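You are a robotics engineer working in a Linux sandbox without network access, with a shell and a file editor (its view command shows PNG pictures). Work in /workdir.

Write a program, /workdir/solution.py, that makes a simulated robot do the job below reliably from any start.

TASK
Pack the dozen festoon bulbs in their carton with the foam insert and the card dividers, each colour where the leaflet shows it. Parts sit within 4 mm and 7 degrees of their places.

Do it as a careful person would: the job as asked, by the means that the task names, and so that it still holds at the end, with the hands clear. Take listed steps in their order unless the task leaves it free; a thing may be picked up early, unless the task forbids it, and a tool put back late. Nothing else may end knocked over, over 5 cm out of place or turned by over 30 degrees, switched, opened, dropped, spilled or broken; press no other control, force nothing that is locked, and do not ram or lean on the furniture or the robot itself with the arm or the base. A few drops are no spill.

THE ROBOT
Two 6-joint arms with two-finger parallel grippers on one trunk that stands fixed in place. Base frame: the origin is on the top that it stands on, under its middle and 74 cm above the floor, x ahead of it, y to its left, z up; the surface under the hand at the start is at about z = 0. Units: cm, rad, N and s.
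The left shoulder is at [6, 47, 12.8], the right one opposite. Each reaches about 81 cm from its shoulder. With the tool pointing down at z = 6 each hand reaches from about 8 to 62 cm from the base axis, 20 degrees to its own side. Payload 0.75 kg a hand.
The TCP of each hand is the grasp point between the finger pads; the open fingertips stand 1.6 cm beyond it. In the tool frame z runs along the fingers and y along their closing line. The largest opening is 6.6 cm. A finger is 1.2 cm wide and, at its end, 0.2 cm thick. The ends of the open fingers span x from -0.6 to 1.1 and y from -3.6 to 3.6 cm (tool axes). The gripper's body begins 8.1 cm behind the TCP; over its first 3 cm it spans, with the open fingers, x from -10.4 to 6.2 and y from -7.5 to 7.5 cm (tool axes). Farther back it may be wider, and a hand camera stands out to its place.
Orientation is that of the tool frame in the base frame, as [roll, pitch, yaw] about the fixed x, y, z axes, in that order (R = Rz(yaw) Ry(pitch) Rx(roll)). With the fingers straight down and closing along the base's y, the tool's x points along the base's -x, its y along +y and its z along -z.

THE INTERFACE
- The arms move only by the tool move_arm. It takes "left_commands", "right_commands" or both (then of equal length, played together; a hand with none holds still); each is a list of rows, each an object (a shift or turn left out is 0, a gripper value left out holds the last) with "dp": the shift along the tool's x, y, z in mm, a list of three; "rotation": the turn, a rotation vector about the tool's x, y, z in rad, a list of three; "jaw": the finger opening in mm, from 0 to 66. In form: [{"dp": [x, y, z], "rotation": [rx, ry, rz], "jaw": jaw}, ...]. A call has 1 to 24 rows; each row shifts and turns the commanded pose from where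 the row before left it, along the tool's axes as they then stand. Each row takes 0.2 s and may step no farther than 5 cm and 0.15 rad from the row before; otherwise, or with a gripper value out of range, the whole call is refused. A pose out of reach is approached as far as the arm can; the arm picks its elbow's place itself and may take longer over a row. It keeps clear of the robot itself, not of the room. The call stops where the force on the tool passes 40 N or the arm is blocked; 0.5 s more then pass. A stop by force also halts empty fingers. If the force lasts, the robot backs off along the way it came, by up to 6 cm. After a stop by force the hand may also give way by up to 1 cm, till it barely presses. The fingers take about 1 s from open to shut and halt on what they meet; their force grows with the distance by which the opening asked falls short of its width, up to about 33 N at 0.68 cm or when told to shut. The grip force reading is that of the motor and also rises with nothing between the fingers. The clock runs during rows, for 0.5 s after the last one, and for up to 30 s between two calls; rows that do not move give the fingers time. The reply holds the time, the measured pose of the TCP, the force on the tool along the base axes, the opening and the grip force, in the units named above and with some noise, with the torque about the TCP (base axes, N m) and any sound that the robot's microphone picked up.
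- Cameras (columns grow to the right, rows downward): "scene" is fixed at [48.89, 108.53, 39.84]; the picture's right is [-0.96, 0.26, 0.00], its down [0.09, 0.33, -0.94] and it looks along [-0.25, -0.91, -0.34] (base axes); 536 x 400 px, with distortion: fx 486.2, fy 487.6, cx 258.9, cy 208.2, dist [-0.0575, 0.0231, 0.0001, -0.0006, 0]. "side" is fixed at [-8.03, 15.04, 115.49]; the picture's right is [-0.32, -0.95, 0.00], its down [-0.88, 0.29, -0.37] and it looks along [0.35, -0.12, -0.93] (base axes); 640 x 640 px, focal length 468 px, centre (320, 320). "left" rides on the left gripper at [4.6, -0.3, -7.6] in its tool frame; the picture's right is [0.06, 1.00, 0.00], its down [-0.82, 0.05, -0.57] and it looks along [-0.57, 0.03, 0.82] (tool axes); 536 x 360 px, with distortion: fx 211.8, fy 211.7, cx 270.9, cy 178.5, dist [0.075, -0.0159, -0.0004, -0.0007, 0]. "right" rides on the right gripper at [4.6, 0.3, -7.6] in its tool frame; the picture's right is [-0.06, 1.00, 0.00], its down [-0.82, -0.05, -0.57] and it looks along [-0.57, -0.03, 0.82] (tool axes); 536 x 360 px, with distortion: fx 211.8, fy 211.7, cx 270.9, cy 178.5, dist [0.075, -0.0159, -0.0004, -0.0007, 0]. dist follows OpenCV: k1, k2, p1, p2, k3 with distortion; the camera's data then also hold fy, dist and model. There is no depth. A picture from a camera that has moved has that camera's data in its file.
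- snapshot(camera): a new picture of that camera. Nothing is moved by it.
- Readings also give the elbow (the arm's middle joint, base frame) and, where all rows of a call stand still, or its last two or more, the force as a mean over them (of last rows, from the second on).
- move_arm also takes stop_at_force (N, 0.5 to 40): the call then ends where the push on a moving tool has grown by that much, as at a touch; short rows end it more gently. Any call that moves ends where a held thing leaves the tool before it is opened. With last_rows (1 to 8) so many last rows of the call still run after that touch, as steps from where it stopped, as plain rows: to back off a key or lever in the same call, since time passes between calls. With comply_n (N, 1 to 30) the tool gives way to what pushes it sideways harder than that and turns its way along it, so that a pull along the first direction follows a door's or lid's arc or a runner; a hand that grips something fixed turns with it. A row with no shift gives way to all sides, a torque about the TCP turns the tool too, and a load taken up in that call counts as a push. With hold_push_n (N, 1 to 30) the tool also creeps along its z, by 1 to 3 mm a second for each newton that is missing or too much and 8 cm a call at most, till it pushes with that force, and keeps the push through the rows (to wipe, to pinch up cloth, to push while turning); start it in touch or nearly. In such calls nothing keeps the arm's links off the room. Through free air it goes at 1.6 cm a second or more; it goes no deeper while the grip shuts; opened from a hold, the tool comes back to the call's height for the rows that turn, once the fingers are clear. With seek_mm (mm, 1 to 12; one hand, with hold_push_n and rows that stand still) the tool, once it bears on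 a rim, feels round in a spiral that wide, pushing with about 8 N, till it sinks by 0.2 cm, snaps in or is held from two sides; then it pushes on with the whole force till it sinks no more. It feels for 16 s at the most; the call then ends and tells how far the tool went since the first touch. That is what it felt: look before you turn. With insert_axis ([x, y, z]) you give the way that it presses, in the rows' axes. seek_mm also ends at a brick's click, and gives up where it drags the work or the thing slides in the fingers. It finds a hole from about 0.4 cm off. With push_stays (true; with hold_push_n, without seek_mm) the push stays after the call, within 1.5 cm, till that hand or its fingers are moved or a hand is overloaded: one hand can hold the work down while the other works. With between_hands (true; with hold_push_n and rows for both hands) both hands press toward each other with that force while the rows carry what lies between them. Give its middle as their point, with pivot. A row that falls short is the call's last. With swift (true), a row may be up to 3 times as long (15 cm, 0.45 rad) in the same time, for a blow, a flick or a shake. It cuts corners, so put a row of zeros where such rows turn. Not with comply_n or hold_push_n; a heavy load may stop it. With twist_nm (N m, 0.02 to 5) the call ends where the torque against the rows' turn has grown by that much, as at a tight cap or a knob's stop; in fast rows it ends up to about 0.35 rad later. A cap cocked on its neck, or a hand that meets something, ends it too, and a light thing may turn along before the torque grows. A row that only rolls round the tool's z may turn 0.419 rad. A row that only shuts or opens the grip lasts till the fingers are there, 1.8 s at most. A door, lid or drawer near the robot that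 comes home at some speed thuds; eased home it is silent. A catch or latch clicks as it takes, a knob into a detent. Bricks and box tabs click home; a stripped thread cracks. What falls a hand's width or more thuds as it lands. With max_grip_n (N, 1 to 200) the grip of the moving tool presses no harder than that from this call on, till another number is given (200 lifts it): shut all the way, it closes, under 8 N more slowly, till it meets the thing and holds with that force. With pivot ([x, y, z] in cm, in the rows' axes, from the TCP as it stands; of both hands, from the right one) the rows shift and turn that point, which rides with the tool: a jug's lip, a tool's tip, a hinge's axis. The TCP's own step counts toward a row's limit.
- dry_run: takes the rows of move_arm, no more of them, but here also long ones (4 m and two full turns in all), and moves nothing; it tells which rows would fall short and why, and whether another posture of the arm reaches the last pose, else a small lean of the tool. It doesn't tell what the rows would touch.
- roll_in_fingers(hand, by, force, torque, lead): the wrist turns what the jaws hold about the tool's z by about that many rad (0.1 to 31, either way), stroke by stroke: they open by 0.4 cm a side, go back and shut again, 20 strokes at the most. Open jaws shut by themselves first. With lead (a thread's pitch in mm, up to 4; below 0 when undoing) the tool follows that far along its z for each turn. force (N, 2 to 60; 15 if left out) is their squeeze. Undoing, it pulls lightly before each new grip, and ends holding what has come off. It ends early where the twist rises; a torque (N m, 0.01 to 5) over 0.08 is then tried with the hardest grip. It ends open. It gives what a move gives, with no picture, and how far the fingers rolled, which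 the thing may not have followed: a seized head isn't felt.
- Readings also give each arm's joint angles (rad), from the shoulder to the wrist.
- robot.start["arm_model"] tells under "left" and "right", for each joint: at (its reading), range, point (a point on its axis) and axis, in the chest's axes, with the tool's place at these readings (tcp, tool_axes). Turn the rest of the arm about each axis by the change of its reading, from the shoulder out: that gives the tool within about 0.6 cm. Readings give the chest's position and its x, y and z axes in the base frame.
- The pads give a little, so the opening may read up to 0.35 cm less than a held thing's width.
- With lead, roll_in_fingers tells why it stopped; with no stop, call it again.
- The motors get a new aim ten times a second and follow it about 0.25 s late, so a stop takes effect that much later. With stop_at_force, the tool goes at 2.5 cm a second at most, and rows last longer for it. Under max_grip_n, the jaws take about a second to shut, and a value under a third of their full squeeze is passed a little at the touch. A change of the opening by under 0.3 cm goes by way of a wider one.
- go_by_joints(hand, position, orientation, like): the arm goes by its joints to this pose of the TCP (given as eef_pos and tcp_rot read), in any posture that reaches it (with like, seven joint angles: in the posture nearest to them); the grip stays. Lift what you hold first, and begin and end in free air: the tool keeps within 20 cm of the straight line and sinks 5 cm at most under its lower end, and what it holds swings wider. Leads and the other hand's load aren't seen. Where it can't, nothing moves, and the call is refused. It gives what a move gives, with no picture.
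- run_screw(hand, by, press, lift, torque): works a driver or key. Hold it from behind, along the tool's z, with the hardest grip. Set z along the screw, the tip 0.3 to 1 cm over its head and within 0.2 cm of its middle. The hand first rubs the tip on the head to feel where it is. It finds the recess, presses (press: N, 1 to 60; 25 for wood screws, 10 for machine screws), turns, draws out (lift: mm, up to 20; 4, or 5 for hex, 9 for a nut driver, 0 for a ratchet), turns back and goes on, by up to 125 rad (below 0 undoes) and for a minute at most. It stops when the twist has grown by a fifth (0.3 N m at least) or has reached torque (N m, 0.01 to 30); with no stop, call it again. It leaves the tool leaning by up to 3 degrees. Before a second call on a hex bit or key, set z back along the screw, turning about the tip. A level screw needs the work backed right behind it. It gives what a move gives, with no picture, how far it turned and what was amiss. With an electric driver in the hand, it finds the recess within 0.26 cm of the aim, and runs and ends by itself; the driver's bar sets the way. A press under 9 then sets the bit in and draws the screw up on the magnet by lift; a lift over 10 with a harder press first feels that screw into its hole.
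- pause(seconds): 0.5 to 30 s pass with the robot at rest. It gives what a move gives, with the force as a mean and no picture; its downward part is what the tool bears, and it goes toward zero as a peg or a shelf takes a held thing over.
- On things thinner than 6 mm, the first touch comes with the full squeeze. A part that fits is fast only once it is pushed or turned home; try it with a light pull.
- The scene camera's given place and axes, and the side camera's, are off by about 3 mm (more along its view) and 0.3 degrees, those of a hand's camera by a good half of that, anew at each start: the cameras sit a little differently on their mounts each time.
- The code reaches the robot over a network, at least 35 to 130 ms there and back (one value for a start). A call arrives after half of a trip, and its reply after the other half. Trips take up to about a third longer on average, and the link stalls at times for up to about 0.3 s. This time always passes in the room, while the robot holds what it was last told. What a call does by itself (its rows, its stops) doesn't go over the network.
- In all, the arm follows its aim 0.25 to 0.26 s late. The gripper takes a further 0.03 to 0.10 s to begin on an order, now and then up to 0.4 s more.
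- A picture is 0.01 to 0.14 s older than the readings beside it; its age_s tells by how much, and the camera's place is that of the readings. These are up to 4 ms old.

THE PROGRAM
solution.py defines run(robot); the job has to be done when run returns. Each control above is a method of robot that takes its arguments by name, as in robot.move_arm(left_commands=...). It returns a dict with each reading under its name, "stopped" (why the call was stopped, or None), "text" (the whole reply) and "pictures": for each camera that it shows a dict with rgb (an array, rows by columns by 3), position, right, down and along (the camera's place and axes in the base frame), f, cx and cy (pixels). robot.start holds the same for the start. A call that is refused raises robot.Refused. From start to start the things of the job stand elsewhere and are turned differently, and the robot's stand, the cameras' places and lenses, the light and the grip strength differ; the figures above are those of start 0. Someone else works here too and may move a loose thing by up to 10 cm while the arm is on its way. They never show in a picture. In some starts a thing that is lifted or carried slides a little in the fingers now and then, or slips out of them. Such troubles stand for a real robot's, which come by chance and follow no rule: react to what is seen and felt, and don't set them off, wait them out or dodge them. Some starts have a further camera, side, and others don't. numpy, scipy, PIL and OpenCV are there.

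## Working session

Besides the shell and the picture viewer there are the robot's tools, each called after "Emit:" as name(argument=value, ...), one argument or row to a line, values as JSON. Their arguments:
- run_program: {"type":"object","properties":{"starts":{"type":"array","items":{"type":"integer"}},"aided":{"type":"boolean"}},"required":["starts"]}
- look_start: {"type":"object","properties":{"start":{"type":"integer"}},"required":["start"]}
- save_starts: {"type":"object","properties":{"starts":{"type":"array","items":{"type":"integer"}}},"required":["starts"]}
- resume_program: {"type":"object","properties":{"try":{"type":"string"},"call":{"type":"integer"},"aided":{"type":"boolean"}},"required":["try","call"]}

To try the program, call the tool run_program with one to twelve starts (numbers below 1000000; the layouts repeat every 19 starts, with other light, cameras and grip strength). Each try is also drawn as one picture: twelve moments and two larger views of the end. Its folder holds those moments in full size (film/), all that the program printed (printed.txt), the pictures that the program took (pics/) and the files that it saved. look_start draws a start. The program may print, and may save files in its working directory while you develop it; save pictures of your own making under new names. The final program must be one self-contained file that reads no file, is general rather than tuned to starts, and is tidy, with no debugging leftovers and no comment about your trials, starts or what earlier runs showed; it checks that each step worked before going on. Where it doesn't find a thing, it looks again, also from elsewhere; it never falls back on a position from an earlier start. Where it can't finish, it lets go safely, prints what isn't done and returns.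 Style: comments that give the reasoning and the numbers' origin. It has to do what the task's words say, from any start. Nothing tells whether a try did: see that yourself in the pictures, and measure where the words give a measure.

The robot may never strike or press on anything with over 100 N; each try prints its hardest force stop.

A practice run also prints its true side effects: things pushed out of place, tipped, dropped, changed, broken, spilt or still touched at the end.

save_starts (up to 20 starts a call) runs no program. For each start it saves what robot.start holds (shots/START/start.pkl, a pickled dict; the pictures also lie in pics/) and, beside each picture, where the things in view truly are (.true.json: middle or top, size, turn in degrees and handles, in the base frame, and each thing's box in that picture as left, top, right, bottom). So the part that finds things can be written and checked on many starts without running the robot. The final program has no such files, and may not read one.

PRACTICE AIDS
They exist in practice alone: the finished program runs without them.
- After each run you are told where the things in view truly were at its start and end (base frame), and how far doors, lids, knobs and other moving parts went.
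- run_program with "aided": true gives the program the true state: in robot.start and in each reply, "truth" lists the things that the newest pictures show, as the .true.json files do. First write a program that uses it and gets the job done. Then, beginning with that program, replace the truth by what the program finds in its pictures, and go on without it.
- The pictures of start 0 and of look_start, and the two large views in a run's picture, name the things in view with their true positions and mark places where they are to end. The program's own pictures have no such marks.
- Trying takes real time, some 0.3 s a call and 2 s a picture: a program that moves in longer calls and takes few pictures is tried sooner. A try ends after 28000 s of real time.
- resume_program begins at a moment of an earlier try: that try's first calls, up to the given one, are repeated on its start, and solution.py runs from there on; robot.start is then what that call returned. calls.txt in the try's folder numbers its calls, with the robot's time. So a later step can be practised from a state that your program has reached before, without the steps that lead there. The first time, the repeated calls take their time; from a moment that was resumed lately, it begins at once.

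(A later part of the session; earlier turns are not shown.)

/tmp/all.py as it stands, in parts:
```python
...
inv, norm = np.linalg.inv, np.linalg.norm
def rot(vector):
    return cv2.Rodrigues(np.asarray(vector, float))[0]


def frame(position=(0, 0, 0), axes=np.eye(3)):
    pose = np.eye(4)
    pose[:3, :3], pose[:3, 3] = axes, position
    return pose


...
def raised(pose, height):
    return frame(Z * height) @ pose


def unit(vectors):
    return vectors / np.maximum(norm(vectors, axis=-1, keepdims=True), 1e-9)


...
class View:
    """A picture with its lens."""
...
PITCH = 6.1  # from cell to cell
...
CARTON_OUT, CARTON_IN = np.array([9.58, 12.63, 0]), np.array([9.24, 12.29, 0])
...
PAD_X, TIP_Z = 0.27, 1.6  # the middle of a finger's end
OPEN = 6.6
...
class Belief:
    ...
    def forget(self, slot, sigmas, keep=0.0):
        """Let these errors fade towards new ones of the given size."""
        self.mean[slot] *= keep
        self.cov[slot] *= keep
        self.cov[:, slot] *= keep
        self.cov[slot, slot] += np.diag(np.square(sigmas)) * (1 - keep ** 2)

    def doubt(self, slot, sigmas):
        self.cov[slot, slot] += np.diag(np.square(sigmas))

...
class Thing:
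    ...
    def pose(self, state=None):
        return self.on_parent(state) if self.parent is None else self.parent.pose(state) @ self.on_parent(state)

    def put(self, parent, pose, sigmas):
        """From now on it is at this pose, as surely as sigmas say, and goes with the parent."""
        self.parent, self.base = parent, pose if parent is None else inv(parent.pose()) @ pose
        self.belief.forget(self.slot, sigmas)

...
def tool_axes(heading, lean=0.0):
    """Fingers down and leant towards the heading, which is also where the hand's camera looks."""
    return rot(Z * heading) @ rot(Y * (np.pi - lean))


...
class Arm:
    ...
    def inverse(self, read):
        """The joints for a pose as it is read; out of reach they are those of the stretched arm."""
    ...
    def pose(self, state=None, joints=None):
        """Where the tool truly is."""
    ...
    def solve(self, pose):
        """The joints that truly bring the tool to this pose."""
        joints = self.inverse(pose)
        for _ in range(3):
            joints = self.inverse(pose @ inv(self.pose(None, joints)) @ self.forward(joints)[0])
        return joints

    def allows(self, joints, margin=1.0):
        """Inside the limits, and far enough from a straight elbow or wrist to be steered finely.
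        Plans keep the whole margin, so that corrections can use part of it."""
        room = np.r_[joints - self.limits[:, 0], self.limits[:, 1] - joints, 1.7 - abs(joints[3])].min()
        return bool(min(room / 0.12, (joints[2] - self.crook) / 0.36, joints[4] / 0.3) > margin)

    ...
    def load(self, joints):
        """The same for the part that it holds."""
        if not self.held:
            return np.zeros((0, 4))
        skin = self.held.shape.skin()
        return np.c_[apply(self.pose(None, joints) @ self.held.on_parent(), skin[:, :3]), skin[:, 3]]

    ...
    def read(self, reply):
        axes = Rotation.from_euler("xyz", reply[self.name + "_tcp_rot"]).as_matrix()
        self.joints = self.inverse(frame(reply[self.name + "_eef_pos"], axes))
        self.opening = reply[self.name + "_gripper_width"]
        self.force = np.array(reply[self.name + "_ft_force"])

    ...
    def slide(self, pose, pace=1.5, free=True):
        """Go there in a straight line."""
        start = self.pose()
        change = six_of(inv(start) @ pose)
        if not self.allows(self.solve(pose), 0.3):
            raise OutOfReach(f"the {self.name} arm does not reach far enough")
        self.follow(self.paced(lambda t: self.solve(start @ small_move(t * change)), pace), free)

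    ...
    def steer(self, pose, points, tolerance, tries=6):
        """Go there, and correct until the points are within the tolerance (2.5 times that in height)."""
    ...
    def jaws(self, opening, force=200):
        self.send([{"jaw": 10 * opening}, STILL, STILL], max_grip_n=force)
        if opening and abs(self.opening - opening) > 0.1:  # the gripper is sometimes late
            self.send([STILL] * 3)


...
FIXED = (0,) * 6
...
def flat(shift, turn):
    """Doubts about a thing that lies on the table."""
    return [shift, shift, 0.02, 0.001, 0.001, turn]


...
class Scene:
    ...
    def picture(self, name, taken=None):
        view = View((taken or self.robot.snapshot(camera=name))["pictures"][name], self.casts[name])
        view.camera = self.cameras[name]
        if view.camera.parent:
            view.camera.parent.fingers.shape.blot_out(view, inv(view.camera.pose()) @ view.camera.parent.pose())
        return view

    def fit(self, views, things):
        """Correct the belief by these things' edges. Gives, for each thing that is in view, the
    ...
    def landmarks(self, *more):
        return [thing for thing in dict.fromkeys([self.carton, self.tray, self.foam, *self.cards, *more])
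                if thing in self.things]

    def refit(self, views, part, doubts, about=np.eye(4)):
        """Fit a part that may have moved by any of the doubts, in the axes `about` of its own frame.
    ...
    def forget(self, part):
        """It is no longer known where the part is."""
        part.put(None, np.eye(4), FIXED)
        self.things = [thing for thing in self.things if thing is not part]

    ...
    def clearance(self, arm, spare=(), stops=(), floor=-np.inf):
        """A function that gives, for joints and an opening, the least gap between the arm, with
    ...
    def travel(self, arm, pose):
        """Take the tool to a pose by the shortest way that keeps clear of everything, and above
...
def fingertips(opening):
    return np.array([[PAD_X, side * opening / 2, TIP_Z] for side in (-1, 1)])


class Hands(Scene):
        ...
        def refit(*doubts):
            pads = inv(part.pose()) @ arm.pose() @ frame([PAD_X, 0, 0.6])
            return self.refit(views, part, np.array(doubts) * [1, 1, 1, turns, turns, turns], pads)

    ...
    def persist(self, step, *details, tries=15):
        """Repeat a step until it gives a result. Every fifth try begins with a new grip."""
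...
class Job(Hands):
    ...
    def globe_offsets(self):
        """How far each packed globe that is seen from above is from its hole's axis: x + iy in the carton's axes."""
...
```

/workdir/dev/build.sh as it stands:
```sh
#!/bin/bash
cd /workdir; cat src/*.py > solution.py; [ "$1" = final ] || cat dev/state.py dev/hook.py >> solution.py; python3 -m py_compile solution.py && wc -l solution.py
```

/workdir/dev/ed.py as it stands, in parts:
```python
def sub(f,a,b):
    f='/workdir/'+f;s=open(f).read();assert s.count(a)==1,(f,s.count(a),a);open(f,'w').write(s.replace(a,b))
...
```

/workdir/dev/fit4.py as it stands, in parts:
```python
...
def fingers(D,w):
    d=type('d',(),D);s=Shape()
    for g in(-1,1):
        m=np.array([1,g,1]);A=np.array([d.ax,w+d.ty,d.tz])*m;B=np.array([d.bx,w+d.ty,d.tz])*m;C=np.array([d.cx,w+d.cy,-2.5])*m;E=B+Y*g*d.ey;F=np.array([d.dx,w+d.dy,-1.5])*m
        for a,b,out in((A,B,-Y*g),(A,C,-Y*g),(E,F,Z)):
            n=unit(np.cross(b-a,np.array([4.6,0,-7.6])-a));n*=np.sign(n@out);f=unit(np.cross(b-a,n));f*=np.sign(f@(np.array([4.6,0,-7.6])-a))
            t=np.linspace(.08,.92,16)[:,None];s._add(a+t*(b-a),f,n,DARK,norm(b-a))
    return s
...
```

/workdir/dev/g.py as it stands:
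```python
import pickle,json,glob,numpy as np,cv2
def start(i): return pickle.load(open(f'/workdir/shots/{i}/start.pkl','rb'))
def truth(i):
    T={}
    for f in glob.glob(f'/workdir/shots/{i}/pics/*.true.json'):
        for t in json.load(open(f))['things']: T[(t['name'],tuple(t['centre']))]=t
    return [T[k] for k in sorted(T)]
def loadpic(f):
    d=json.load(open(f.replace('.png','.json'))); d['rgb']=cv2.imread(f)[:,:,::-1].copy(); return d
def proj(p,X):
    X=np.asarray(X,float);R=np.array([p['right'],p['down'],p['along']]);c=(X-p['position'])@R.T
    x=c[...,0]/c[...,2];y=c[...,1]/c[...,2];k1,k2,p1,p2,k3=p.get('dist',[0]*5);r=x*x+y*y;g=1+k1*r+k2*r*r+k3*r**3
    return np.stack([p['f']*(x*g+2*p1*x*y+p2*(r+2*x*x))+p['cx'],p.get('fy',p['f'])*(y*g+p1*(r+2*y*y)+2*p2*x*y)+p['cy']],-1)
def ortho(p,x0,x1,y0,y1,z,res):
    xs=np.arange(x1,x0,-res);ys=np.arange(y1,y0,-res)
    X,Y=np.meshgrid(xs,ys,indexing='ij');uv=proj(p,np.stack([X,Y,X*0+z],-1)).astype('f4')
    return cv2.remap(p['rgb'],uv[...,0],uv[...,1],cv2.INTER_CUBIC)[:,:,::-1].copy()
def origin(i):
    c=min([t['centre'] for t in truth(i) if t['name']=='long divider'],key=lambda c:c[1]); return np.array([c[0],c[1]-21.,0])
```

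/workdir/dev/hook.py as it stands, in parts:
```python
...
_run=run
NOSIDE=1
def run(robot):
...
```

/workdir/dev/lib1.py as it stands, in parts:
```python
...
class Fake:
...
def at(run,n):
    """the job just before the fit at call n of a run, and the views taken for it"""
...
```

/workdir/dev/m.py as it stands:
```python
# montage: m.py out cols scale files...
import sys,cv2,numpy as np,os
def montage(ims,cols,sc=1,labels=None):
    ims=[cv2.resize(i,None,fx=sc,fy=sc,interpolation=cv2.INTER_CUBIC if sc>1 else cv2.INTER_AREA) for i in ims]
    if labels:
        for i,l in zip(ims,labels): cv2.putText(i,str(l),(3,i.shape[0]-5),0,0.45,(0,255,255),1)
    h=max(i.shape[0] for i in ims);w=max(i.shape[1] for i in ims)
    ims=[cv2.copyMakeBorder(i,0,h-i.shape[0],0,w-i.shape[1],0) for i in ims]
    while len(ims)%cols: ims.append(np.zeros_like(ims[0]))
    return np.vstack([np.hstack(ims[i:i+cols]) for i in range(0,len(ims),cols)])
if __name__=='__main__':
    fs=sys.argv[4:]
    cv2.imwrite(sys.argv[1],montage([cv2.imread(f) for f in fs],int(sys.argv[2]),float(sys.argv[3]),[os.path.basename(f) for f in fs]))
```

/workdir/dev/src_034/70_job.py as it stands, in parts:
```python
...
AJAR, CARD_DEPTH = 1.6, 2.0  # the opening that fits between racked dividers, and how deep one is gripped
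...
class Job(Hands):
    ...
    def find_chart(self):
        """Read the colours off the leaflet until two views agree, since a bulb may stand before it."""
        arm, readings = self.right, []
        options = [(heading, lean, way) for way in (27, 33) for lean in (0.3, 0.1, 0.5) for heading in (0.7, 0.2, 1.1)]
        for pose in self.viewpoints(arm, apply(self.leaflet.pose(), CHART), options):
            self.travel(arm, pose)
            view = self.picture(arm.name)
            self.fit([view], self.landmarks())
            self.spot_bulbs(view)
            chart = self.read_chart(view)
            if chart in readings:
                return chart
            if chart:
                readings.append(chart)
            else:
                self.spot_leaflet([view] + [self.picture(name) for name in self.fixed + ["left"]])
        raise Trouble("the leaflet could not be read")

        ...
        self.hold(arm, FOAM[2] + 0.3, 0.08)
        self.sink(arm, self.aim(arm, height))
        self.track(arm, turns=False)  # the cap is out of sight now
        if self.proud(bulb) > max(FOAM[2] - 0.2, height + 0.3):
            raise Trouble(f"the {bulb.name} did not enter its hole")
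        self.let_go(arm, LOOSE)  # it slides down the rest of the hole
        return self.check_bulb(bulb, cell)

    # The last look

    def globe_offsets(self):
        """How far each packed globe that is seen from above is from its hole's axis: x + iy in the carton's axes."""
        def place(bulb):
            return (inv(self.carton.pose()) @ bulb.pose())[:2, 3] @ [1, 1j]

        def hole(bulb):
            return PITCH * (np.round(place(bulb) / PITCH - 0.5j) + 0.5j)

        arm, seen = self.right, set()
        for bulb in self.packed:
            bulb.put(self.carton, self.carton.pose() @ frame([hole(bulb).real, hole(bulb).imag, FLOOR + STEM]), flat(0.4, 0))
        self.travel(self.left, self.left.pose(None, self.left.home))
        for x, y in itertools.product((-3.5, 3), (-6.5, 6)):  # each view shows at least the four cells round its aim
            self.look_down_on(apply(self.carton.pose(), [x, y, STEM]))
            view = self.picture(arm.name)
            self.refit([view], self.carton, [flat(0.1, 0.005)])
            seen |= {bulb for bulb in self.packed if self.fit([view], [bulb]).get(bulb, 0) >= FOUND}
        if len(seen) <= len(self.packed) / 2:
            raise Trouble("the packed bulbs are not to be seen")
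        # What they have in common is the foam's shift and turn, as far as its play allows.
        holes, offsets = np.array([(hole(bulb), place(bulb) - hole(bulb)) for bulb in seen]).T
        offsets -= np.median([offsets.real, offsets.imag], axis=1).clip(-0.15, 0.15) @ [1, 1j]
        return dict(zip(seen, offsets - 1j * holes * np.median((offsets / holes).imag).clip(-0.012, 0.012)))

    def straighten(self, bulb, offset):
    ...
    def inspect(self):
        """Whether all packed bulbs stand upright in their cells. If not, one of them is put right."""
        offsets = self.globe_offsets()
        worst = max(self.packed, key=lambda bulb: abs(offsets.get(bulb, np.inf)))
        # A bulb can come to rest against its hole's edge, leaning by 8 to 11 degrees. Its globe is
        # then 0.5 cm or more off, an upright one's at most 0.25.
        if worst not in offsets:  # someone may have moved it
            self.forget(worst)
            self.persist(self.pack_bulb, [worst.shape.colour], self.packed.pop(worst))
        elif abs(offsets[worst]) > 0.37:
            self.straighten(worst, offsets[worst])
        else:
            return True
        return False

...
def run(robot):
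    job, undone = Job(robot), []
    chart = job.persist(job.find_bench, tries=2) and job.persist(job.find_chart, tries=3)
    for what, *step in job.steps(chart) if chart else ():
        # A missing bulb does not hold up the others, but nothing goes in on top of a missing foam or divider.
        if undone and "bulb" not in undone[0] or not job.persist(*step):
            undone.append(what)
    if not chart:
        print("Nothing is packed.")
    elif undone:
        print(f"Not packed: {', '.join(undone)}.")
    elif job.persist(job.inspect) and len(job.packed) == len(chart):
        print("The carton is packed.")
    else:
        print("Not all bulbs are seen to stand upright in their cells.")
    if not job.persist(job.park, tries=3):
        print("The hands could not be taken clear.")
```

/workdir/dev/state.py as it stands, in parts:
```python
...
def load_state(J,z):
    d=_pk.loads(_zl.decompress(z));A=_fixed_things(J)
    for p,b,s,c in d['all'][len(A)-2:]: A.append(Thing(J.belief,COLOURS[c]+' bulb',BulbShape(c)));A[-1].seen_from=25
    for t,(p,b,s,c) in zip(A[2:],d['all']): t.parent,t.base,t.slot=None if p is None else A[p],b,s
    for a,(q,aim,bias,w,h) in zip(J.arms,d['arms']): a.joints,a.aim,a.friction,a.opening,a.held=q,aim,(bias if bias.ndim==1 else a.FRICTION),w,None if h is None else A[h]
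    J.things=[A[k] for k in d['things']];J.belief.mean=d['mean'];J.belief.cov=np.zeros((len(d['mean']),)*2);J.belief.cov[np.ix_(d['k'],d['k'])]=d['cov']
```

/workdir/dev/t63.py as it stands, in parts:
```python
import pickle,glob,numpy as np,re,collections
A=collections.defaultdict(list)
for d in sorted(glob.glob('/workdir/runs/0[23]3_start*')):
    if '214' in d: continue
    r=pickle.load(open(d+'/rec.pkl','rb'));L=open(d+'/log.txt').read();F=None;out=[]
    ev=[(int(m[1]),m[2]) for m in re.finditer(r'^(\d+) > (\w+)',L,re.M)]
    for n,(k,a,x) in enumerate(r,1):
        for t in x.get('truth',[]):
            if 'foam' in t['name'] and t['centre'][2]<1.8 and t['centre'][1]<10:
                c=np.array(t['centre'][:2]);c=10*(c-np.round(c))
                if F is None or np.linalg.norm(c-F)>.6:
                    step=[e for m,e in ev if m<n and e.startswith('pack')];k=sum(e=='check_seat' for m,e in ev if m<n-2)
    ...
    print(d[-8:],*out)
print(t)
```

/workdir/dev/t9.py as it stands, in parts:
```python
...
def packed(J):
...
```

```bash
cd /workdir/dev; cat > t65.py <<'EOF'
exec(open('/workdir/dev/lib1.py').read())
def case(run,n):
    d=f'/workdir/runs/{run}';cam=lambda f:f.split('_')[-1][:-4]
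    fs=sorted((f for f in glob.glob(d+'/pics/*.png') if '/000_' not in f),key=lambda f:int(f.split('/')[-1].split('_')[0]))
    if n is None:
        z,ix,casts,fs=pickle.load(open(f'/tmp/last_{run}.pkl','rb'));J=Job(Fake(0));load_state(J,z);J.casts=casts
        w=[l for l in open('/workdir/dev/end034.txt') if l[:3]==run[-3:]][0].split();pt=lambda s: complex(*map(float,s.split(',')));c=complex(float(w[1]),float(w[2]))
        T=[(pt(s[1:])-c,0) for s in w[13:]];F=pt(w[4])-c
    else:
        rec=pickle.load(open(d+'/rec.pkl','rb'));ns=[k+1 for k,r in enumerate(rec) if r[0]=='snapshot'];pics=dict(zip(ns,fs));ns=[k for k in ns if k>n][:4];fs=[pics[k] for k in ns]
        J,_=at(run,ns[0]);S={}
        for k,r in enumerate(rec[:ns[-1]]):
            for t in r[2].get('truth',[]):
                if 'foam' in t['name']: F=complex(*t['centre'][:2])
        c=np.round(F);F-=c
        for k in ns:
            for t in rec[k-1][2]['truth']:
                if 'bulb' in t['name']: p=complex(*t['centre'][:2])-c;S[np.round(p/6.1-.5j)]=(p,t['tilt'])
        T=list(S.values())
    J.packed={b:0 for b in J.bulbs if b.parent is J.carton};it=iter(fs)
    def pic(_):
        f=next(it);n=cam(f);p=loadpic(f);a=getattr(J,n);b=a.joints;a.joints=a.inverse(View(p).told@inv(a.mount));J.belief.forget(a.rest,a.REST,np.exp(-norm(a.joints-b)));a.opening=6.59
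        J.belief.doubt(a.rest,DOUBT*a.REST)
        return Scene.picture(J,n,{'pictures':{n:p}})
    J.picture=pic;J.travel=J.look_down_on=lambda *a:0
    return J,T,F
CASES=[('034_start229',None)]+[(f'033_start{s}',n) for s,n in ((213,764),(215,743),(216,755),(217,811),(219,751),(219,771),(221,793),(222,800))]
if __name__=='__main__':
  DOUBT=float(sys.argv[1])
  for run,n in CASES:
    J,T,F=case(run,n);o=J.globe_offsets();P=np.array([(inv(J.bench.pose())@b.pose())[:2,3]@[1,1j] for b in J.packed]);H=PITCH*(np.round(P/PITCH-.5j)+.5j)
    A=np.c_[H*0+1,H];k=np.arange(len(H))
    for _ in range(2): s=np.linalg.lstsq(A[k],(P-H)[k],rcond=None)[0];r=P-H-A@s;k=np.argsort(abs(r))[:-2]
    t=np.array([min((p-h for p,_ in T),key=abs) for h in H]);ok=abs(t)<2;tm=np.median(t[ok].real)+1j*np.median(t[ok].imag)
    print(run[-3:],'common',np.round(s[0],2),'true',np.round(tm,2),'scale/turn',np.round(s[1],3),'old',np.sort([abs(v) for v in o.values()])[::-1][:2].round(2),'new',np.sort(abs(r))[::-1][:2].round(2),'true',np.sort(abs(t-tm)[ok])[::-1][:2].round(2),'tilt',max(x for _,x in T),'rms %.3f'%np.sqrt(np.mean(abs(r-t+tm)[ok]**2)),flush=True)
EOF
(OMP_NUM_THREADS=1 python3 t65.py 0 > /tmp/a0.txt 2>&1 &  OMP_NUM_THREADS=1 python3 t65.py 5 > /tmp/a5.txt 2>&1; wait); cat /tmp/a0.txt; echo; cat /tmp/a5.txt
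```

```text
229 common (-0.06-0.14j) true (-0.25-0.25j) scale/turn (0.015-0.002j) old [0.4  0.36] new [0.64 0.27] true [0.34 0.11] tilt 0 rms 0.126
213 common (0.13-0.12j) true (-0.1-0.05j) scale/turn (0.002+0.003j) old [0.21 0.15] new [0.17 0.11] true [0.22 0.14] tilt 0 rms 0.080
215 common (0.14-0.09j) true (-0.05-0j) scale/turn (0.013-0.004j) old [0.2 0.2] new [0.25 0.19] true [0.25 0.16] tilt 0 rms 0.131
216 common (-0.03+0.06j) true (-0.1+0.05j) scale/turn (-0.003-0.002j) old [0.12 0.12] new [0.14 0.14] true [0.22 0.14] tilt 0 rms 0.112
217 common (-0.21-0.12j) true (-0.2-0.05j) scale/turn (0.005+0.001j) old [0.21 0.12] new [0.17 0.16] true [0.22 0.14] tilt 0 rms 0.061
219 common (0.03-0.03j) true (-0.3-0.05j) scale/turn (0.002-0.004j) old [0.54 0.21] new [0.57 0.21] true [0.2 0.2] tilt 0 rms 0.083
219 common (0.01-0.06j) true (-0.3-0.05j) scale/turn (0.007-0.003j) old [0.18 0.16] new [0.2  0.18] true [0.2 0.2] tilt 0 rms 0.067
221 common (0.05+0.05j) true (-0.1-0.05j) scale/turn (0.005+0.001j) old [0.16 0.14] new [0.16 0.14] true [0.14 0.1 ] tilt 0 rms 0.078
222 common (-0.14-0.18j) true (-0.3-0.15j) scale/turn (0.005+0.002j) old [0.19 0.15] new [0.18 0.14] true [0.22 0.14] tilt 0 rms 0.110

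229 common (-0.02-0.24j) true (-0.25-0.25j) scale/turn (0.007+0.004j) old [0.56 0.24] new [0.67 0.18] true [0.34 0.11] tilt 0 rms 0.138
213 common (0.07-0.03j) true (-0.1-0.05j) scale/turn (0.001+0.003j) old [0.2  0.14] new [0.18 0.12] true [0.22 0.14] tilt 0 rms 0.076
215 common (0.03-0.02j) true (-0.05-0j) scale/turn (0.015-0.004j) old [0.22 0.22] new [0.27 0.22] true [0.25 0.16] tilt 0 rms 0.133
216 common (0.01+0.01j) true (-0.1+0.05j) scale/turn (-0.001-0.002j) old [0.18 0.12] new [0.18 0.12] true [0.22 0.14] tilt 0 rms 0.098
217 common (-0.15-0.26j) true (-0.2-0.05j) scale/turn (0.002+0.001j) old [0.26 0.12] new [0.25 0.15] true [0.22 0.14] tilt 0 rms 0.063
219 common (-0.07-0.02j) true (-0.3-0.05j) scale/turn (0.002-0.004j) old [0.52 0.22] new [0.55 0.21] true [0.2 0.2] tilt 0 rms 0.082
219 common (-0.09-0.01j) true (-0.3-0.05j) scale/turn (0.007-0.004j) old [0.17 0.16] new [0.2  0.17] true [0.2 0.2] tilt 0 rms 0.068
221 common 0.03j true (-0.1-0.05j) scale/turn (0.005+0.002j) old [0.16 0.14] new [0.15 0.14] true [0.14 0.1 ] tilt 0 rms 0.079
222 common (-0.07-0.29j) true (-0.3-0.15j) scale/turn (0.003+0.001j) old [0.18 0.17] new [0.17 0.15] true [0.22 0.14] tilt 0 rms 0.118
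```

```bash
cd /workdir; cat > /tmp/e.py <<'EOF'
exec(open('dev/ed.py').read())
f='src/70_job.py'
sub(f,'''        # What they have in common is the foam's shift and turn, as far as its play allows.
        holes, offsets = np.array([(hole(bulb), place(bulb) - hole(bulb)) for bulb in seen]).T
        offsets -= np.median([offsets.real, offsets.imag], axis=1).clip(-0.15, 0.15) @ [1, 1j]
        return dict(zip(seen, offsets - 1j * holes * np.median((offsets / holes).imag).clip(-0.012, 0.012)))
''','''        # The foam is hidden, so its grid is shifted, turned and scaled onto all but the two worst globes.
        grid, places = np.array([[hole(bulb), 1] for bulb in seen]), np.array([place(bulb) for bulb in seen])
        best = np.arange(len(seen))
        for _ in range(2):
            offsets = places - grid @ np.linalg.lstsq(grid[best], places[best], rcond=None)[0]
            best = np.argsort(abs(offsets))[:-2]
        return dict(zip(seen, offsets))
''')
sub(f,'''            view = self.picture(arm.name)
            self.refit([view], self.carton, [flat(0.1, 0.005)])
''','''            view = self.picture(arm.name)
            self.belief.doubt(arm.rest, 5 * arm.REST)  # from so close, the picture tells more than the joints
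            self.refit([view], self.carton, [flat(0.1, 0.005)])
''')
sub(f,'''    # The last look

''','''    # The last touch and the last look

    def centre(self):
        """Fingers that let go in a cell brush its sides. That draws the foam and the carton towards the right
        shoulder, each by its 0.1 cm of play. With the carton nudged across its nest, the two cancel."""
        arm, carton = self.right, self.carton.pose()
        # The corner comes between the fingers. So leant, only their tips touch, too low to tip the carton.
        corner = carton @ frame(4.5 * Z - CARTON_OUT, tool_axes(np.pi / 4, 0.7)) @ frame([0.5 - PAD_X, 0, -TIP_Z])
        # The way across is 0.3 cm; as much again allows for the arm's give.
        before, beyond = (frame(carton[:3, :3] @ unit(X + Y) * (AJAR / 2 + way)) @ corner for way in (-1.5, 0.6))
        self.travel(arm, raised(before, 8))
        self.fit([self.picture(arm.name)], self.landmarks())
        arm.jaws(AJAR)
        arm.steer(before, fingertips(AJAR), 0.15)
        self.belief.doubt(self.carton.slot, flat(0.2, 0.005))
        for pose in (beyond, before):
            arm.slide(pose, 0.3, free=False)
        return True

''')
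sub(f,'''    elif job.persist(job.inspect) and len(job.packed) == len(chart):
        print("The carton is packed.")
    else:
        print("Not all bulbs are seen to stand upright in their cells.")
''','''    else:
        job.persist(job.centre, tries=1)
        upright = job.persist(job.inspect) and len(job.packed) == len(chart)
        print("The carton is packed." if upright else "Not all bulbs are seen to stand upright in their cells.")
''')
sub(f,"an upright one's at most 0.25.","an upright one's under 0.3.")
sub(f,"leaning by 8 to 11 degrees","leaning by 7 to 11 degrees")
EOF
python3 /tmp/e.py; sed -i 's/^NOSIDE=1/NOSIDE=0/' dev/hook.py; dev/build.sh; cd dev; (OMP_NUM_THREADS=1 timeout 500 python3 sim.py 0 | tail -3 & OMP_NUM_THREADS=1 timeout 500 python3 sim.py 8 | tail -3; wait); grep -n "centre\|run(" sim.py | head
```

```text
2184 solution.py
0 done 402 2436 21 43 s
8 done 429 2499 1 69 s
9:    def dry_run(s,**k):
```

```bash
cd /workdir/dev; cat > t66.py <<'EOF'
exec(open('/workdir/dev/lib1.py').read())
for c in ((36,3),(36,-2),(36,-7),(31,3),(31,-2),(31,-7)):
    J=Job(Fake(0));J.bench.put(None,frame([*c,0]),FIXED);J.leaflet.put(J.bench,J.bench.pose()@frame([17,0,.5],rot(-Y*np.pi/3)),FIXED);arm=J.right;carton=J.carton.pose();J.left.joints=J.left.home
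    corner = carton @ frame(4.5 * Z - CARTON_OUT, tool_axes(np.pi / 4, 0.7)) @ frame([0.5 - PAD_X, 0, -TIP_Z])
    before, touch,beyond = (frame(carton[:3, :3] @ unit(X + Y) * (AJAR / 2 + way)) @ corner for way in (-1.5,0, 0.6))
    gap=J.clearance(arm);g2=J.clearance(arm,[J.carton])
    print(c,[(arm.allows(arm.solve(p)),round(gap(arm.solve(p),o),2),round(g2(arm.solve(p),o),2)) for p,o in ((raised(before,8),OPEN),(raised(before,4),AJAR),(before,AJAR),(touch,AJAR),(beyond,AJAR),(before,AJAR+.5))],arm.solve(touch))
print(sorted({tuple(origin(i)[:2]+[0,3]) for i in range(19)}))
EOF
OMP_NUM_THREADS=1 python3 t66.py
```

```text
(36, 3) [(True, np.float64(4.73), np.float64(9.55)), (True, np.float64(1.09), np.float64(6.89)), (False, np.float64(1.09), np.float64(3.21)), (False, np.float64(0.03), np.float64(3.55)), (False, np.float64(-0.13), np.float64(3.74)), (False, np.float64(1.27), np.float64(3.18))] [ 1.195  0.097  2.259 -1.125  0.288  1.429]
(36, -2) [(True, np.float64(4.73), np.float64(9.55)), (True, np.float64(1.09), np.float64(6.89)), (False, np.float64(1.09), np.float64(3.21)), (False, np.float64(0.03), np.float64(3.55)), (False, np.float64(-0.13), np.float64(3.74)), (False, np.float64(1.27), np.float64(3.18))] [ 1.123 -0.026  2.425 -1.255  0.227  1.51 ]
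(36, -7) [(True, np.float64(4.73), np.float64(9.55)), (False, np.float64(1.09), np.float64(6.89)), (False, np.float64(1.09), np.float64(3.21)), (False, np.float64(0.03), np.float64(3.55)), (False, np.float64(-0.13), np.float64(3.74)), (False, np.float64(1.27), np.float64(3.18))] [ 1.02  -0.156  2.575 -1.339  0.155  1.518]
(31, 3) [(True, np.float64(4.73), np.float64(9.55)), (True, np.float64(1.09), np.float64(6.89)), (True, np.float64(1.09), np.float64(3.21)), (True, np.float64(0.03), np.float64(3.55)), (True, np.float64(-0.13), np.float64(3.74)), (True, np.float64(1.27), np.float64(3.18))] [ 1.358  0.059  2.313 -1.181  0.387  1.611]
(31, -2) [(True, np.float64(4.73), np.float64(9.55)), (True, np.float64(1.09), np.float64(6.89)), (True, np.float64(1.09), np.float64(3.21)), (True, np.float64(0.03), np.float64(3.55)), (True, np.float64(-0.13), np.float64(3.74)), (True, np.float64(1.27), np.float64(3.18))] [ 1.314 -0.076  2.485 -1.279  0.346  1.682]
(31, -7) [(True, np.float64(4.73), np.float64(9.55)), (True, np.float64(1.09), np.float64(6.89)), (True, np.float64(1.09), np.float64(3.21)), (True, np.float64(0.03), np.float64(3.55)), (False, np.float64(-0.13), np.float64(3.74)), (True, np.float64(1.27), np.float64(3.18))] [ 1.247 -0.225  2.645 -1.325  0.3    1.678]
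[(np.float64(31.0), np.float64(3.0)), (np.float64(36.0), np.float64(-7.0)), (np.float64(36.0), np.float64(-2.0)), (np.float64(36.0), np.float64(3.0))]
```

```bash
cd /workdir/dev; sed -i 's/np.pi \/ 4, 0.7)/np.pi \/ 4, 0.42)/' t66.py ../src/70_job.py; sed -i 's/,(31,-2),(31,-7)//' t66.py; OMP_NUM_THREADS=1 python3 t66.py | sed 's/np.float64//g'; cd ..; dev/build.sh
```

```text
(36, 3) [(True, (4.86), (9.74)), (True, (1.09), (7.09)), (True, (1.09), (4.12)), (True, (0.03), (4.12)), (True, (-0.14), (4.12)), (True, (1.27), (4.12))] [ 1.137  0.149  2.043 -0.264  0.568  0.547]
(36, -2) [(True, (4.86), (9.74)), (True, (1.09), (7.09)), (True, (1.09), (4.12)), (True, (0.03), (4.12)), (True, (-0.14), (4.12)), (True, (1.27), (4.12))] [ 1.068  0.025  2.212 -0.234  0.511  0.464]
(36, -7) [(True, (4.86), (9.74)), (True, (1.09), (7.09)), (True, (1.09), (4.12)), (True, (0.03), (4.12)), (True, (-0.14), (4.12)), (True, (1.27), (4.12))] [ 0.975 -0.101  2.363 -0.17   0.471  0.326]
(31, 3) [(True, (4.86), (9.74)), (True, (1.09), (7.09)), (True, (1.09), (4.12)), (True, (0.03), (4.12)), (True, (-0.14), (4.12)), (True, (1.27), (4.12))] [ 1.275  0.1    2.112 -0.356  0.583  0.753]
[((31.0), (3.0)), ((36.0), (-7.0)), ((36.0), (-2.0)), ((36.0), (3.0))]
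2184 solution.py
```

Emit:
run_program(
  starts=[224,225,228,229],
  aided=true,
)

```text
start 224: the program ran to its end; ended at 1595 s after 908 calls; force stops 0; side effects: none; picture: runs/035_start224/film.png
truly, at the start (base frame, cm): foam insert middle [31.8, 40.2, 1.3], turned 10.0 degrees; long divider middle [36.0, 14.6, 3.5], turned 0.0 degrees; long divider middle [36.0, 11.0, 3.5], turned 0.0 degrees; short divider middle [36.0, 25.4, 3.0], turned 0.0 degrees; short divider middle [36.0, 21.8, 3.0], turned 0.0 degrees; short divider middle [36.0, 18.2, 3.0], turned 0.0 degrees; red festoon bulb middle [12.8, -38.5, 4.3], turned -87.0 degrees; yellow festoon bulb middle [16.0, -50.6, 4.2], turned 115.0 degrees; green festoon bulb middle [43.8, -52.7, 3.9], turned 19.0 degrees; blue festoon bulb middle [47.7, -44.2, 4.3], turned -129.0 degrees; green festoon bulb middle [24.9, -52.5, 3.9], turned 180.0 degrees; blue festoon bulb middle [51.3, -54.3, 3.9], turned -37.0 degrees; red festoon bulb middle [16.1, -18.8, 3.9], turned 169.0 degrees; yellow festoon bulb middle [65.9, -37.4, 3.9], turned -175.0 degrees; yellow festoon bulb middle [49.9, -21.5, 3.9], turned -118.0 degrees; red festoon bulb middle [16.9, -8.4, 3.9], turned -56.0 degrees
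truly, at the end (base frame, cm): foam insert middle [36.0, -6.8, 1.7], turned -90.0 degrees; long divider middle [33.0, -6.8, 4.6], turned -90.0 degrees; long divider middle [39.1, -6.9, 4.6], turned -90.0 degrees; short divider middle [36.1, -0.8, 5.1], turned -1.0 degrees; short divider middle [36.1, -6.9, 5.1], turned 179.0 degrees; short divider middle [36.0, -13.0, 5.1], turned 179.0 degrees; red festoon bulb middle [30.0, -3.7, 4.3], turned -14.0 degrees; yellow festoon bulb middle [30.0, 2.3, 4.3], turned -90.0 degrees; green festoon bulb middle [36.0, 2.3, 4.3], turned 74.0 degrees; blue festoon bulb middle [36.1, -3.8, 4.3], turned -87.0 degrees; green festoon bulb middle [29.8, -15.9, 4.3], turned 10.0 degrees; blue festoon bulb middle [42.2, -16.0, 4.3], turned -77.0 degrees; red festoon bulb middle [36.0, -10.0, 4.3], turned 146.0 degrees; yellow festoon bulb middle [42.1, -3.8, 4.3], turned -154.0 degrees; yellow festoon bulb middle [35.9, -16.0, 4.3], turned 106.0 degrees; red festoon bulb middle [42.2, 2.3, 4.3], turned -83.0 degrees
Trying again: the yellow bulb is not where it was.
Trying again: the red bulb is not where it was.
Trying again: the right arm has no room where it is to go.
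The carton is packed.
calls 908 real 1694 s

start 225: the program ran to its end; ended at 1470 s after 812 calls; force stops 0; side effects: none; picture: runs/035_start225/film.png
truly, at the start (base frame, cm): foam insert middle [33.7, 51.0, 1.3], turned 128.0 degrees; long divider middle [36.0, 19.6, 3.5], turned 0.0 degrees; long divider middle [36.0, 16.0, 3.5], turned 0.0 degrees; short divider middle [36.0, 30.4, 3.0], turned 0.0 degrees; short divider middle [36.0, 26.8, 3.0], turned 0.0 degrees; short divider middle [36.0, 23.2, 3.0], turned 0.0 degrees; red festoon bulb middle [32.2, -51.1, 3.9], turned -180.0 degrees; yellow festoon bulb middle [16.8, -11.7, 3.9], turned -97.0 degrees; green festoon bulb middle [60.0, -44.4, 3.9], turned 146.0 degrees; blue festoon bulb middle [22.1, -31.1, 3.9], turned 16.0 degrees; green festoon bulb middle [68.4, -25.3, 3.9], turned 73.0 degrees; blue festoon bulb middle [14.3, -38.9, 4.3], turned 108.0 degrees; red festoon bulb middle [39.1, -51.6, 3.9], turned 63.0 degrees; yellow festoon bulb middle [34.1, -32.0, 4.3], turned 59.0 degrees; yellow festoon bulb middle [29.1, -19.0, 3.9], turned 59.0 degrees; red festoon bulb middle [19.4, -3.6, 3.9], turned -2.0 degrees
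truly, at the end (base frame, cm): foam insert middle [36.0, -2.0, 1.7], turned -90.0 degrees; long divider middle [33.0, -1.8, 4.6], turned -90.0 degrees; long divider middle [39.1, -1.8, 4.6], turned -90.0 degrees; short divider middle [36.0, 4.3, 5.1], turned 0.0 degrees; short divider middle [36.0, -1.8, 5.1], turned 0.0 degrees; short divider middle [36.1, -7.9, 5.1], turned 180.0 degrees; red festoon bulb middle [42.1, 7.1, 4.3], turned -124.0 degrees; yellow festoon bulb middle [30.0, 7.0, 4.3], turned -34.0 degrees; green festoon bulb middle [42.2, -5.1, 4.3], turned -171.0 degrees; blue festoon bulb middle [29.9, -5.2, 4.3], turned -11.0 degrees; green festoon bulb middle [30.0, -11.1, 4.3], turned -16.0 degrees; blue festoon bulb middle [36.0, 1.0, 4.3], turned 33.0 degrees; red festoon bulb middle [29.9, 1.0, 4.3], turned -153.0 degrees; yellow festoon bulb middle [42.0, 1.0, 4.3], turned 79.0 degrees; yellow festoon bulb middle [36.0, -11.3, 4.3], turned -33.0 degrees; red festoon bulb middle [36.0, -5.2, 4.3], turned -32.0 degrees
Trying again: the blue bulb is not where it was.
The carton is packed.
calls 812 real 1530 s

start 228: the program ran to its end; ended at 1381 s after 817 calls; force stops 0; side effects: none; picture: runs/035_start228/film.png
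truly, at the start (base frame, cm): foam insert middle [38.5, 52.2, 1.3], turned 163.0 degrees; long divider middle [31.0, 24.6, 3.5], turned 0.0 degrees; long divider middle [31.0, 21.0, 3.5], turned 0.0 degrees; short divider middle [31.0, 35.4, 3.0], turned 0.0 degrees; short divider middle [31.0, 31.8, 3.0], turned 0.0 degrees; short divider middle [31.0, 28.2, 3.0], turned 0.0 degrees; red festoon bulb middle [22.3, -34.2, 4.3], turned 90.0 degrees; yellow festoon bulb middle [20.8, -43.0, 3.9], turned 1.0 degrees; green festoon bulb middle [41.5, -43.0, 3.9], turned 172.0 degrees; blue festoon bulb middle [55.9, -23.5, 3.9], turned 120.0 degrees; green festoon bulb middle [10.7, -7.8, 3.9], turned 179.0 degrees; blue festoon bulb middle [47.3, -32.6, 3.9], turned 39.0 degrees; red festoon bulb middle [33.3, -44.3, 3.9], turned 79.0 degrees; yellow festoon bulb middle [5.2, -30.0, 3.9], turned -33.0 degrees; yellow festoon bulb middle [7.4, -15.5, 3.9], turned -114.0 degrees; red festoon bulb middle [15.8, 9.6, 3.9], turned -91.0 degrees
truly, at the end (base frame, cm): foam insert middle [31.1, 3.1, 1.7], turned -90.0 degrees; long divider middle [28.0, 3.1, 4.6], turned -90.0 degrees; long divider middle [34.1, 3.1, 4.6], turned -90.0 degrees; short divider middle [31.0, 9.3, 5.1], turned 0.0 degrees; short divider middle [31.1, 3.1, 5.1], turned -1.0 degrees; short divider middle [31.1, -3.0, 5.1], turned -1.0 degrees; red festoon bulb middle [25.0, 6.1, 4.3], turned 111.0 degrees; yellow festoon bulb middle [25.0, 12.1, 4.3], turned 124.0 degrees; green festoon bulb middle [37.1, 0.1, 4.3], turned -147.0 degrees; blue festoon bulb middle [25.0, -0.1, 4.3], turned 154.0 degrees; green festoon bulb middle [31.2, 12.1, 4.3], turned 143.0 degrees; blue festoon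 bulb middle [37.2, -5.9, 4.3], turned -28.0 degrees; red festoon bulb middle [37.2, 12.3, 4.3], turned 120.0 degrees; yellow festoon bulb middle [31.0, -6.1, 4.3], turned -54.0 degrees; yellow festoon bulb middle [37.2, 6.1, 4.3], turned 159.0 degrees; red festoon bulb middle [31.1, 0.1, 4.3], turned -109.0 degrees
Trying again: the yellow bulb is not where it was.
The carton is packed.
calls 817 real 1420 s

start 229: the program ran to its end; ended at 1168 s after 708 calls; force stops 0; side effects: none; picture: runs/035_start229/film.png
truly, at the start (base frame, cm): foam insert middle [36.9, 49.0, 1.3], turned -170.0 degrees; long divider middle [36.0, 24.6, 3.5], turned 0.0 degrees; long divider middle [36.0, 21.0, 3.5], turned 0.0 degrees; short divider middle [36.0, 35.4, 3.0], turned 0.0 degrees; short divider middle [36.0, 31.8, 3.0], turned 0.0 degrees; short divider middle [36.0, 28.2, 3.0], turned 0.0 degrees; red festoon bulb middle [16.4, -9.4, 3.9], turned 27.0 degrees; yellow festoon bulb middle [34.1, -34.2, 4.3], turned 137.0 degrees; green festoon bulb middle [15.3, -29.9, 3.9], turned -162.0 degrees; blue festoon bulb middle [61.1, -30.3, 3.9], turned 9.0 degrees; green festoon bulb middle [46.5, -45.5, 3.9], turned 161.0 degrees; blue festoon bulb middle [53.4, -29.2, 3.9], turned 164.0 degrees; red festoon bulb middle [29.6, -14.7, 3.9], turned 103.0 degrees; yellow festoon bulb middle [34.1, -27.0, 4.3], turned 59.0 degrees; yellow festoon bulb middle [6.8, -6.7, 3.9], turned -5.0 degrees; red festoon bulb middle [17.9, -37.1, 3.9], turned -12.0 degrees
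truly, at the end (base frame, cm): foam insert middle [36.0, 3.1, 1.7], turned 90.0 degrees; long divider middle [33.0, 3.1, 4.6], turned -90.0 degrees; long divider middle [39.1, 3.2, 4.6], turned -90.0 degrees; short divider middle [36.1, 9.3, 5.1], turned 1.0 degrees; short divider middle [36.1, 3.1, 5.1], turned 1.0 degrees; short divider middle [36.0, -2.9, 5.1], turned 1.0 degrees; red festoon bulb middle [42.1, 12.2, 4.3], turned -151.0 degrees; yellow festoon bulb middle [35.9, -6.1, 4.3], turned 55.0 degrees; green festoon bulb middle [29.9, -6.1, 4.3], turned -146.0 degrees; blue festoon bulb middle [29.9, -0.1, 4.3], turned 124.0 degrees; green festoon bulb middle [36.0, 12.2, 4.3], turned -157.0 degrees; blue festoon bulb middle [36.0, 6.1, 4.3], turned -170.0 degrees; red festoon bulb middle [35.9, 0.0, 4.3], turned 96.0 degrees; yellow festoon bulb middle [30.0, 12.3, 4.3], turned 69.0 degrees; yellow festoon bulb middle [42.1, 6.1, 4.3], turned -50.0 degrees; red festoon bulb middle [30.0, 6.1, 4.3], turned -68.0 degrees
The carton is packed.
calls 708 real 1247 s
```

```bash
cd /workdir; for s in 224 225 228 229; do echo == $s; sed -n '/> centre/,/> globe_offsets/p' runs/035_start$s/log.txt | grep "mv\|steer" | sed 's/dq \[[^]]*\]//' | cut -c1-110; grep -c "> straighten" runs/035_start$s/log.txt; done; cd dev; sed -i 's/0\[23\]3_start/035_start/' t63.py; python3 t63.py; python3 - <<'EOF'
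import pickle,re
for s in (224,225,228,229):
    d=f'/workdir/runs/035_start{s}';r=pickle.load(open(d+'/rec.pkl','rb'));n=int(re.search(r'(\d+) > centre',open(d+'/log.txt').read())[1])
    print(s,'max tilt / z after centre',max(t['tilt'] for x in r[n:] for t in x[2].get('truth',[])),sorted({t['centre'][2] for x in r[n:] for t in x[2].get('truth',[])}))
EOF
grep -B12 -A3 "no room where" /workdir/runs/035_start224/log.txt | cut -c1-170 | head -30
```

```text
== 224
888 mv right 26  dp [0.1 -0.01 0.04] F [4. 5.3 0.1] w 6.6
891 mv right 9  dp [0.01 -0.04 -0.04] F [0.6 1.8 4.2] w 1.64
891 steer 1 miss [-0.01 -0.03 -0.04] max 0.05 F [0.6 1.8 4.2]
892 mv right 12  dp [0.24 0.19 0.22] F [-7.5 -9.8 0.9] w 1.61
893 mv right 10  dp [-0.01 -0.22 -0.06] F [3.8 5.9 -2.2] w 1.58
895 mv right 7  dp [0.04 -0.1 0.03] F [0.4 0.3 -5.2] w 2.08
896 mv right 6  dp [0.13 -0.13 0.03] F [0.6 2. -5. ] w 2.08
0
== 225
791 mv right 26  dp [-0.08 0.06 0.08] F [3. 6.1 1.8] w 6.6
794 mv right 9  dp [-0.17 0.13 0.11] F [0.4 -0.5 2.8] w 1.56
795 mv right 1  dp [-0.06 0.11 0.03] F [1.5 1.3 -1. ] w 1.56
795 steer 2 miss [-0.06 0.12 0.13] max 0.19 F [1.5 1.3 -1. ]
796 mv right 12  dp [0.27 0.18 0.15] F [-6.5 -11.3 1.2] w 1.61
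797 mv right 10  dp [-0.03 -0.06 -0.06] F [3.5 5.6 0.3] w 1.56
799 mv right 7  dp [0.1 -0.04 -0.06] F [0.7 -1. -4.9] w 2.08
800 mv right 5  dp [0.05 0.06 0.01] F [-0.8 -0.1 -4.8] w 2.08
0
== 228
796 mv right 54  dp [0.2 -0.17 -0.24] F [2. 7.7 0. ] w 6.61
799 mv right 9  dp [-0.01 -0.03 -0.05] F [-0.1 0.6 2.5] w 1.62
799 steer 1 miss [0. -0.04 -0.05] max 0.06 F [-0.1 0.6 2.5]
800 mv right 12  dp [0.23 0.35 0.35] F [-6.4 -5.6 1.2] w 1.71
801 mv right 10  dp [-0.14 -0.02 0.04] F [2.3 7.3 -1.8] w 1.6
803 mv right 7  dp [0.09 0.21 0.07] F [0.2 0.2 -4. ] w 2.11
804 mv right 6  dp [0.2 0.14 0.21] F [1.3 0.4 -2.9] w 2.11
0
== 229
687 mv right 53  dp [-0.02 0.17 -0.05] F [3.6 7.4 0.4] w 6.61
690 mv right 9  dp [0.1 -0.03 -0.06] F [-0.1 0.7 3.9] w 1.61
690 steer 1 miss [0.1 -0.04 -0.06] max 0.13 F [-0.1 0.7 3.9]
691 mv right 12  dp [0.32 0.14 0.1 ] F [-7.2 -7.2 2.7] w 1.65
692 mv right 10  dp [-0.15 0.01 0.04] F [4. 7. -1.6] w 1.65
694 mv right 7  dp [0.03 0.01 0.14] F [0.1 -0.1 -5.3] w 2.13
695 mv right 6  dp [-0.02 0.11 0.09] F [0.6 0.6 -4.7] w 2.13
0
start224 0sink(-1.0,1.0) 1sink(-2.0,1.0) 3sink(-1.0,1.0) 3sink(0.0,1.0) 8let_(-1.0,1.0) 15let_(-2.0,0.0) 18trav(0.0,2.0)
start225 0let_(0.0,1.0) 2sink(-1.0,1.0) 5let_(0.0,1.0) 6sink(-1.0,1.0) 6let_(-2.0,0.0) 8let_(-2.0,-1.0) 9let_(-2.0,0.0) 10let_(-2.0,-1.0) 16let_(-2.0,-2.0) 18trav(0.0,1.0) 18trav(0.0,0.0)
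start228 0sink(0.0,1.0) 0let_(-1.0,2.0) 3hold(-2.0,2.0) 5sink(-3.0,2.0) 5sink(-2.0,2.0) 6sink(-2.0,1.0) 6let_(-2.0,0.0) 18trav(1.0,2.0) 18trav(1.0,1.0)
start229 0let_(-1.0,0.0) 1sink(-2.0,-1.0) 6sink(-3.0,-2.0) 6let_(-2.0,-2.0) 8sink(-2.0,-1.0) 9let_(-2.0,-2.0) 17let_(-2.0,-1.0) 18trav(0.0,1.0)
{'name': 'red festoon bulb', 'centre': [30.0, 6.1, 4.3], 'size': [4.5, 4.5, 7.8], 'yaw': -68.0, 'tilt': 0, 'foot_top_z': [0.4, 8.2]}
224 max tilt / z after centre 2 [1.7, 4.3, 4.6, 5.1]
225 max tilt / z after centre 3 [1.7, 4.3, 4.6, 5.1]
228 max tilt / z after centre 2 [1.7, 4.3, 4.6, 5.1]
229 max tilt / z after centre 3 [1.7, 4.3, 4.6, 5.1]
734 TROUBLE in take the red bulb is not where it was
734 TROUBLE in take_bulb the red bulb is not where it was
734 TROUBLE in pack_bulb the red bulb is not where it was
734 > recover t=1337
734 > rise left t=1337
734 > rise right t=1337
734 > pack_bulb t=1337
734 > survey t=1337
734 > take_bulb t=1337
734 > watch right 1.0 t=1352
734 > take right red bulb 5.5 3.0 t=1352
734 > travel right t=1352
734 TROUBLE in travel the right arm has no room where it is to go
734 TROUBLE in take the right arm has no room where it is to go
734 TROUBLE in take_bulb the right arm has no room where it is to go
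734 TROUBLE in pack_bulb the right arm has no room where it is to go
734 > recover t=1352
734 > rise left t=1352
734 > rise right t=1352
```

```bash
cd /workdir; dev/build.sh final; cp solution.py dev/sol_036.py; cp -r src dev/src_036; grep -n "open(\|pickle\|truth\|imwrite" solution.py; awk 'length>135' solution.py | wc -l; sed -n '/The last touch/,/def straighten/p' solution.py; sed -n '/^def run/,$p' solution.py
```

```text
2085 solution.py
1
    # The last touch and the last look

    def centre(self):
        """Fingers that let go in a cell brush its sides. That draws the foam and the carton towards the right
        shoulder, each by its 0.1 cm of play. With the carton nudged across its nest, the two cancel."""
        arm, carton = self.right, self.carton.pose()
        # The corner comes between the fingers. So leant, only their tips touch, too low to tip the carton.
        corner = carton @ frame(4.5 * Z - CARTON_OUT, tool_axes(np.pi / 4, 0.42)) @ frame([0.5 - PAD_X, 0, -TIP_Z])
        # The way across is 0.3 cm; as much again allows for the arm's give.
        before, beyond = (frame(carton[:3, :3] @ unit(X + Y) * (AJAR / 2 + way)) @ corner for way in (-1.5, 0.6))
        self.travel(arm, raised(before, 8))
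        self.fit([self.picture(arm.name)], self.landmarks())
        arm.jaws(AJAR)
        arm.steer(before, fingertips(AJAR), 0.15)
        self.belief.doubt(self.carton.slot, flat(0.2, 0.005))
        for pose in (beyond, before):
            arm.slide(pose, 0.3, free=False)
        return True

    def globe_offsets(self):
        """How far each packed globe that is seen from above is from its hole's axis: x + iy in the carton's axes."""
        def place(bulb):
            return (inv(self.carton.pose()) @ bulb.pose())[:2, 3] @ [1, 1j]

        def hole(bulb):
            return PITCH * (np.round(place(bulb) / PITCH - 0.5j) + 0.5j)

        arm, seen = self.right, set()
        for bulb in self.packed:
            bulb.put(self.carton, self.carton.pose() @ frame([hole(bulb).real, hole(bulb).imag, FLOOR + STEM]), flat(0.4, 0))
        self.travel(self.left, self.left.pose(None, self.left.home))
        for x, y in itertools.product((-3.5, 3), (-6.5, 6)):  # each view shows at least the four cells round its aim
            self.look_down_on(apply(self.carton.pose(), [x, y, STEM]))
            view = self.picture(arm.name)
            self.belief.doubt(arm.rest, 5 * arm.REST)  # from so close, the picture tells more than the joints
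            self.refit([view], self.carton, [flat(0.1, 0.005)])
            seen |= {bulb for bulb in self.packed if self.fit([view], [bulb]).get(bulb, 0) >= FOUND}
        if len(seen) <= len(self.packed) / 2:
            raise Trouble("the packed bulbs are not to be seen")
        # The foam is hidden, so its grid is shifted, turned and scaled onto all but the two worst globes.
        grid, places = np.array([[hole(bulb), 1] for bulb in seen]), np.array([place(bulb) for bulb in seen])
        best = np.arange(len(seen))
        for _ in range(2):
            offsets = places - grid @ np.linalg.lstsq(grid[best], places[best], rcond=None)[0]
            best = np.argsort(abs(offsets))[:-2]
        return dict(zip(seen, offsets))

    def straighten(self, bulb, offset):
def run(robot):
    job, undone = Job(robot), []
    chart = job.persist(job.find_bench, tries=2) and job.persist(job.find_chart, tries=3)
    for what, *step in job.steps(chart) if chart else ():
        # A missing bulb does not hold up the others, but nothing goes in on top of a missing foam or divider.
        if undone and "bulb" not in undone[0] or not job.persist(*step):
            undone.append(what)
    if not chart:
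        print("Nothing is packed.")
    elif undone:
        print(f"Not packed: {', '.join(undone)}.")
    else:
        job.persist(job.centre, tries=1)
        upright = job.persist(job.inspect) and len(job.packed) == len(chart)
        print("The carton is packed." if upright else "Not all bulbs are seen to stand upright in their cells.")
    if not job.persist(job.park, tries=3):
        print("The hands could not be taken clear.")
```

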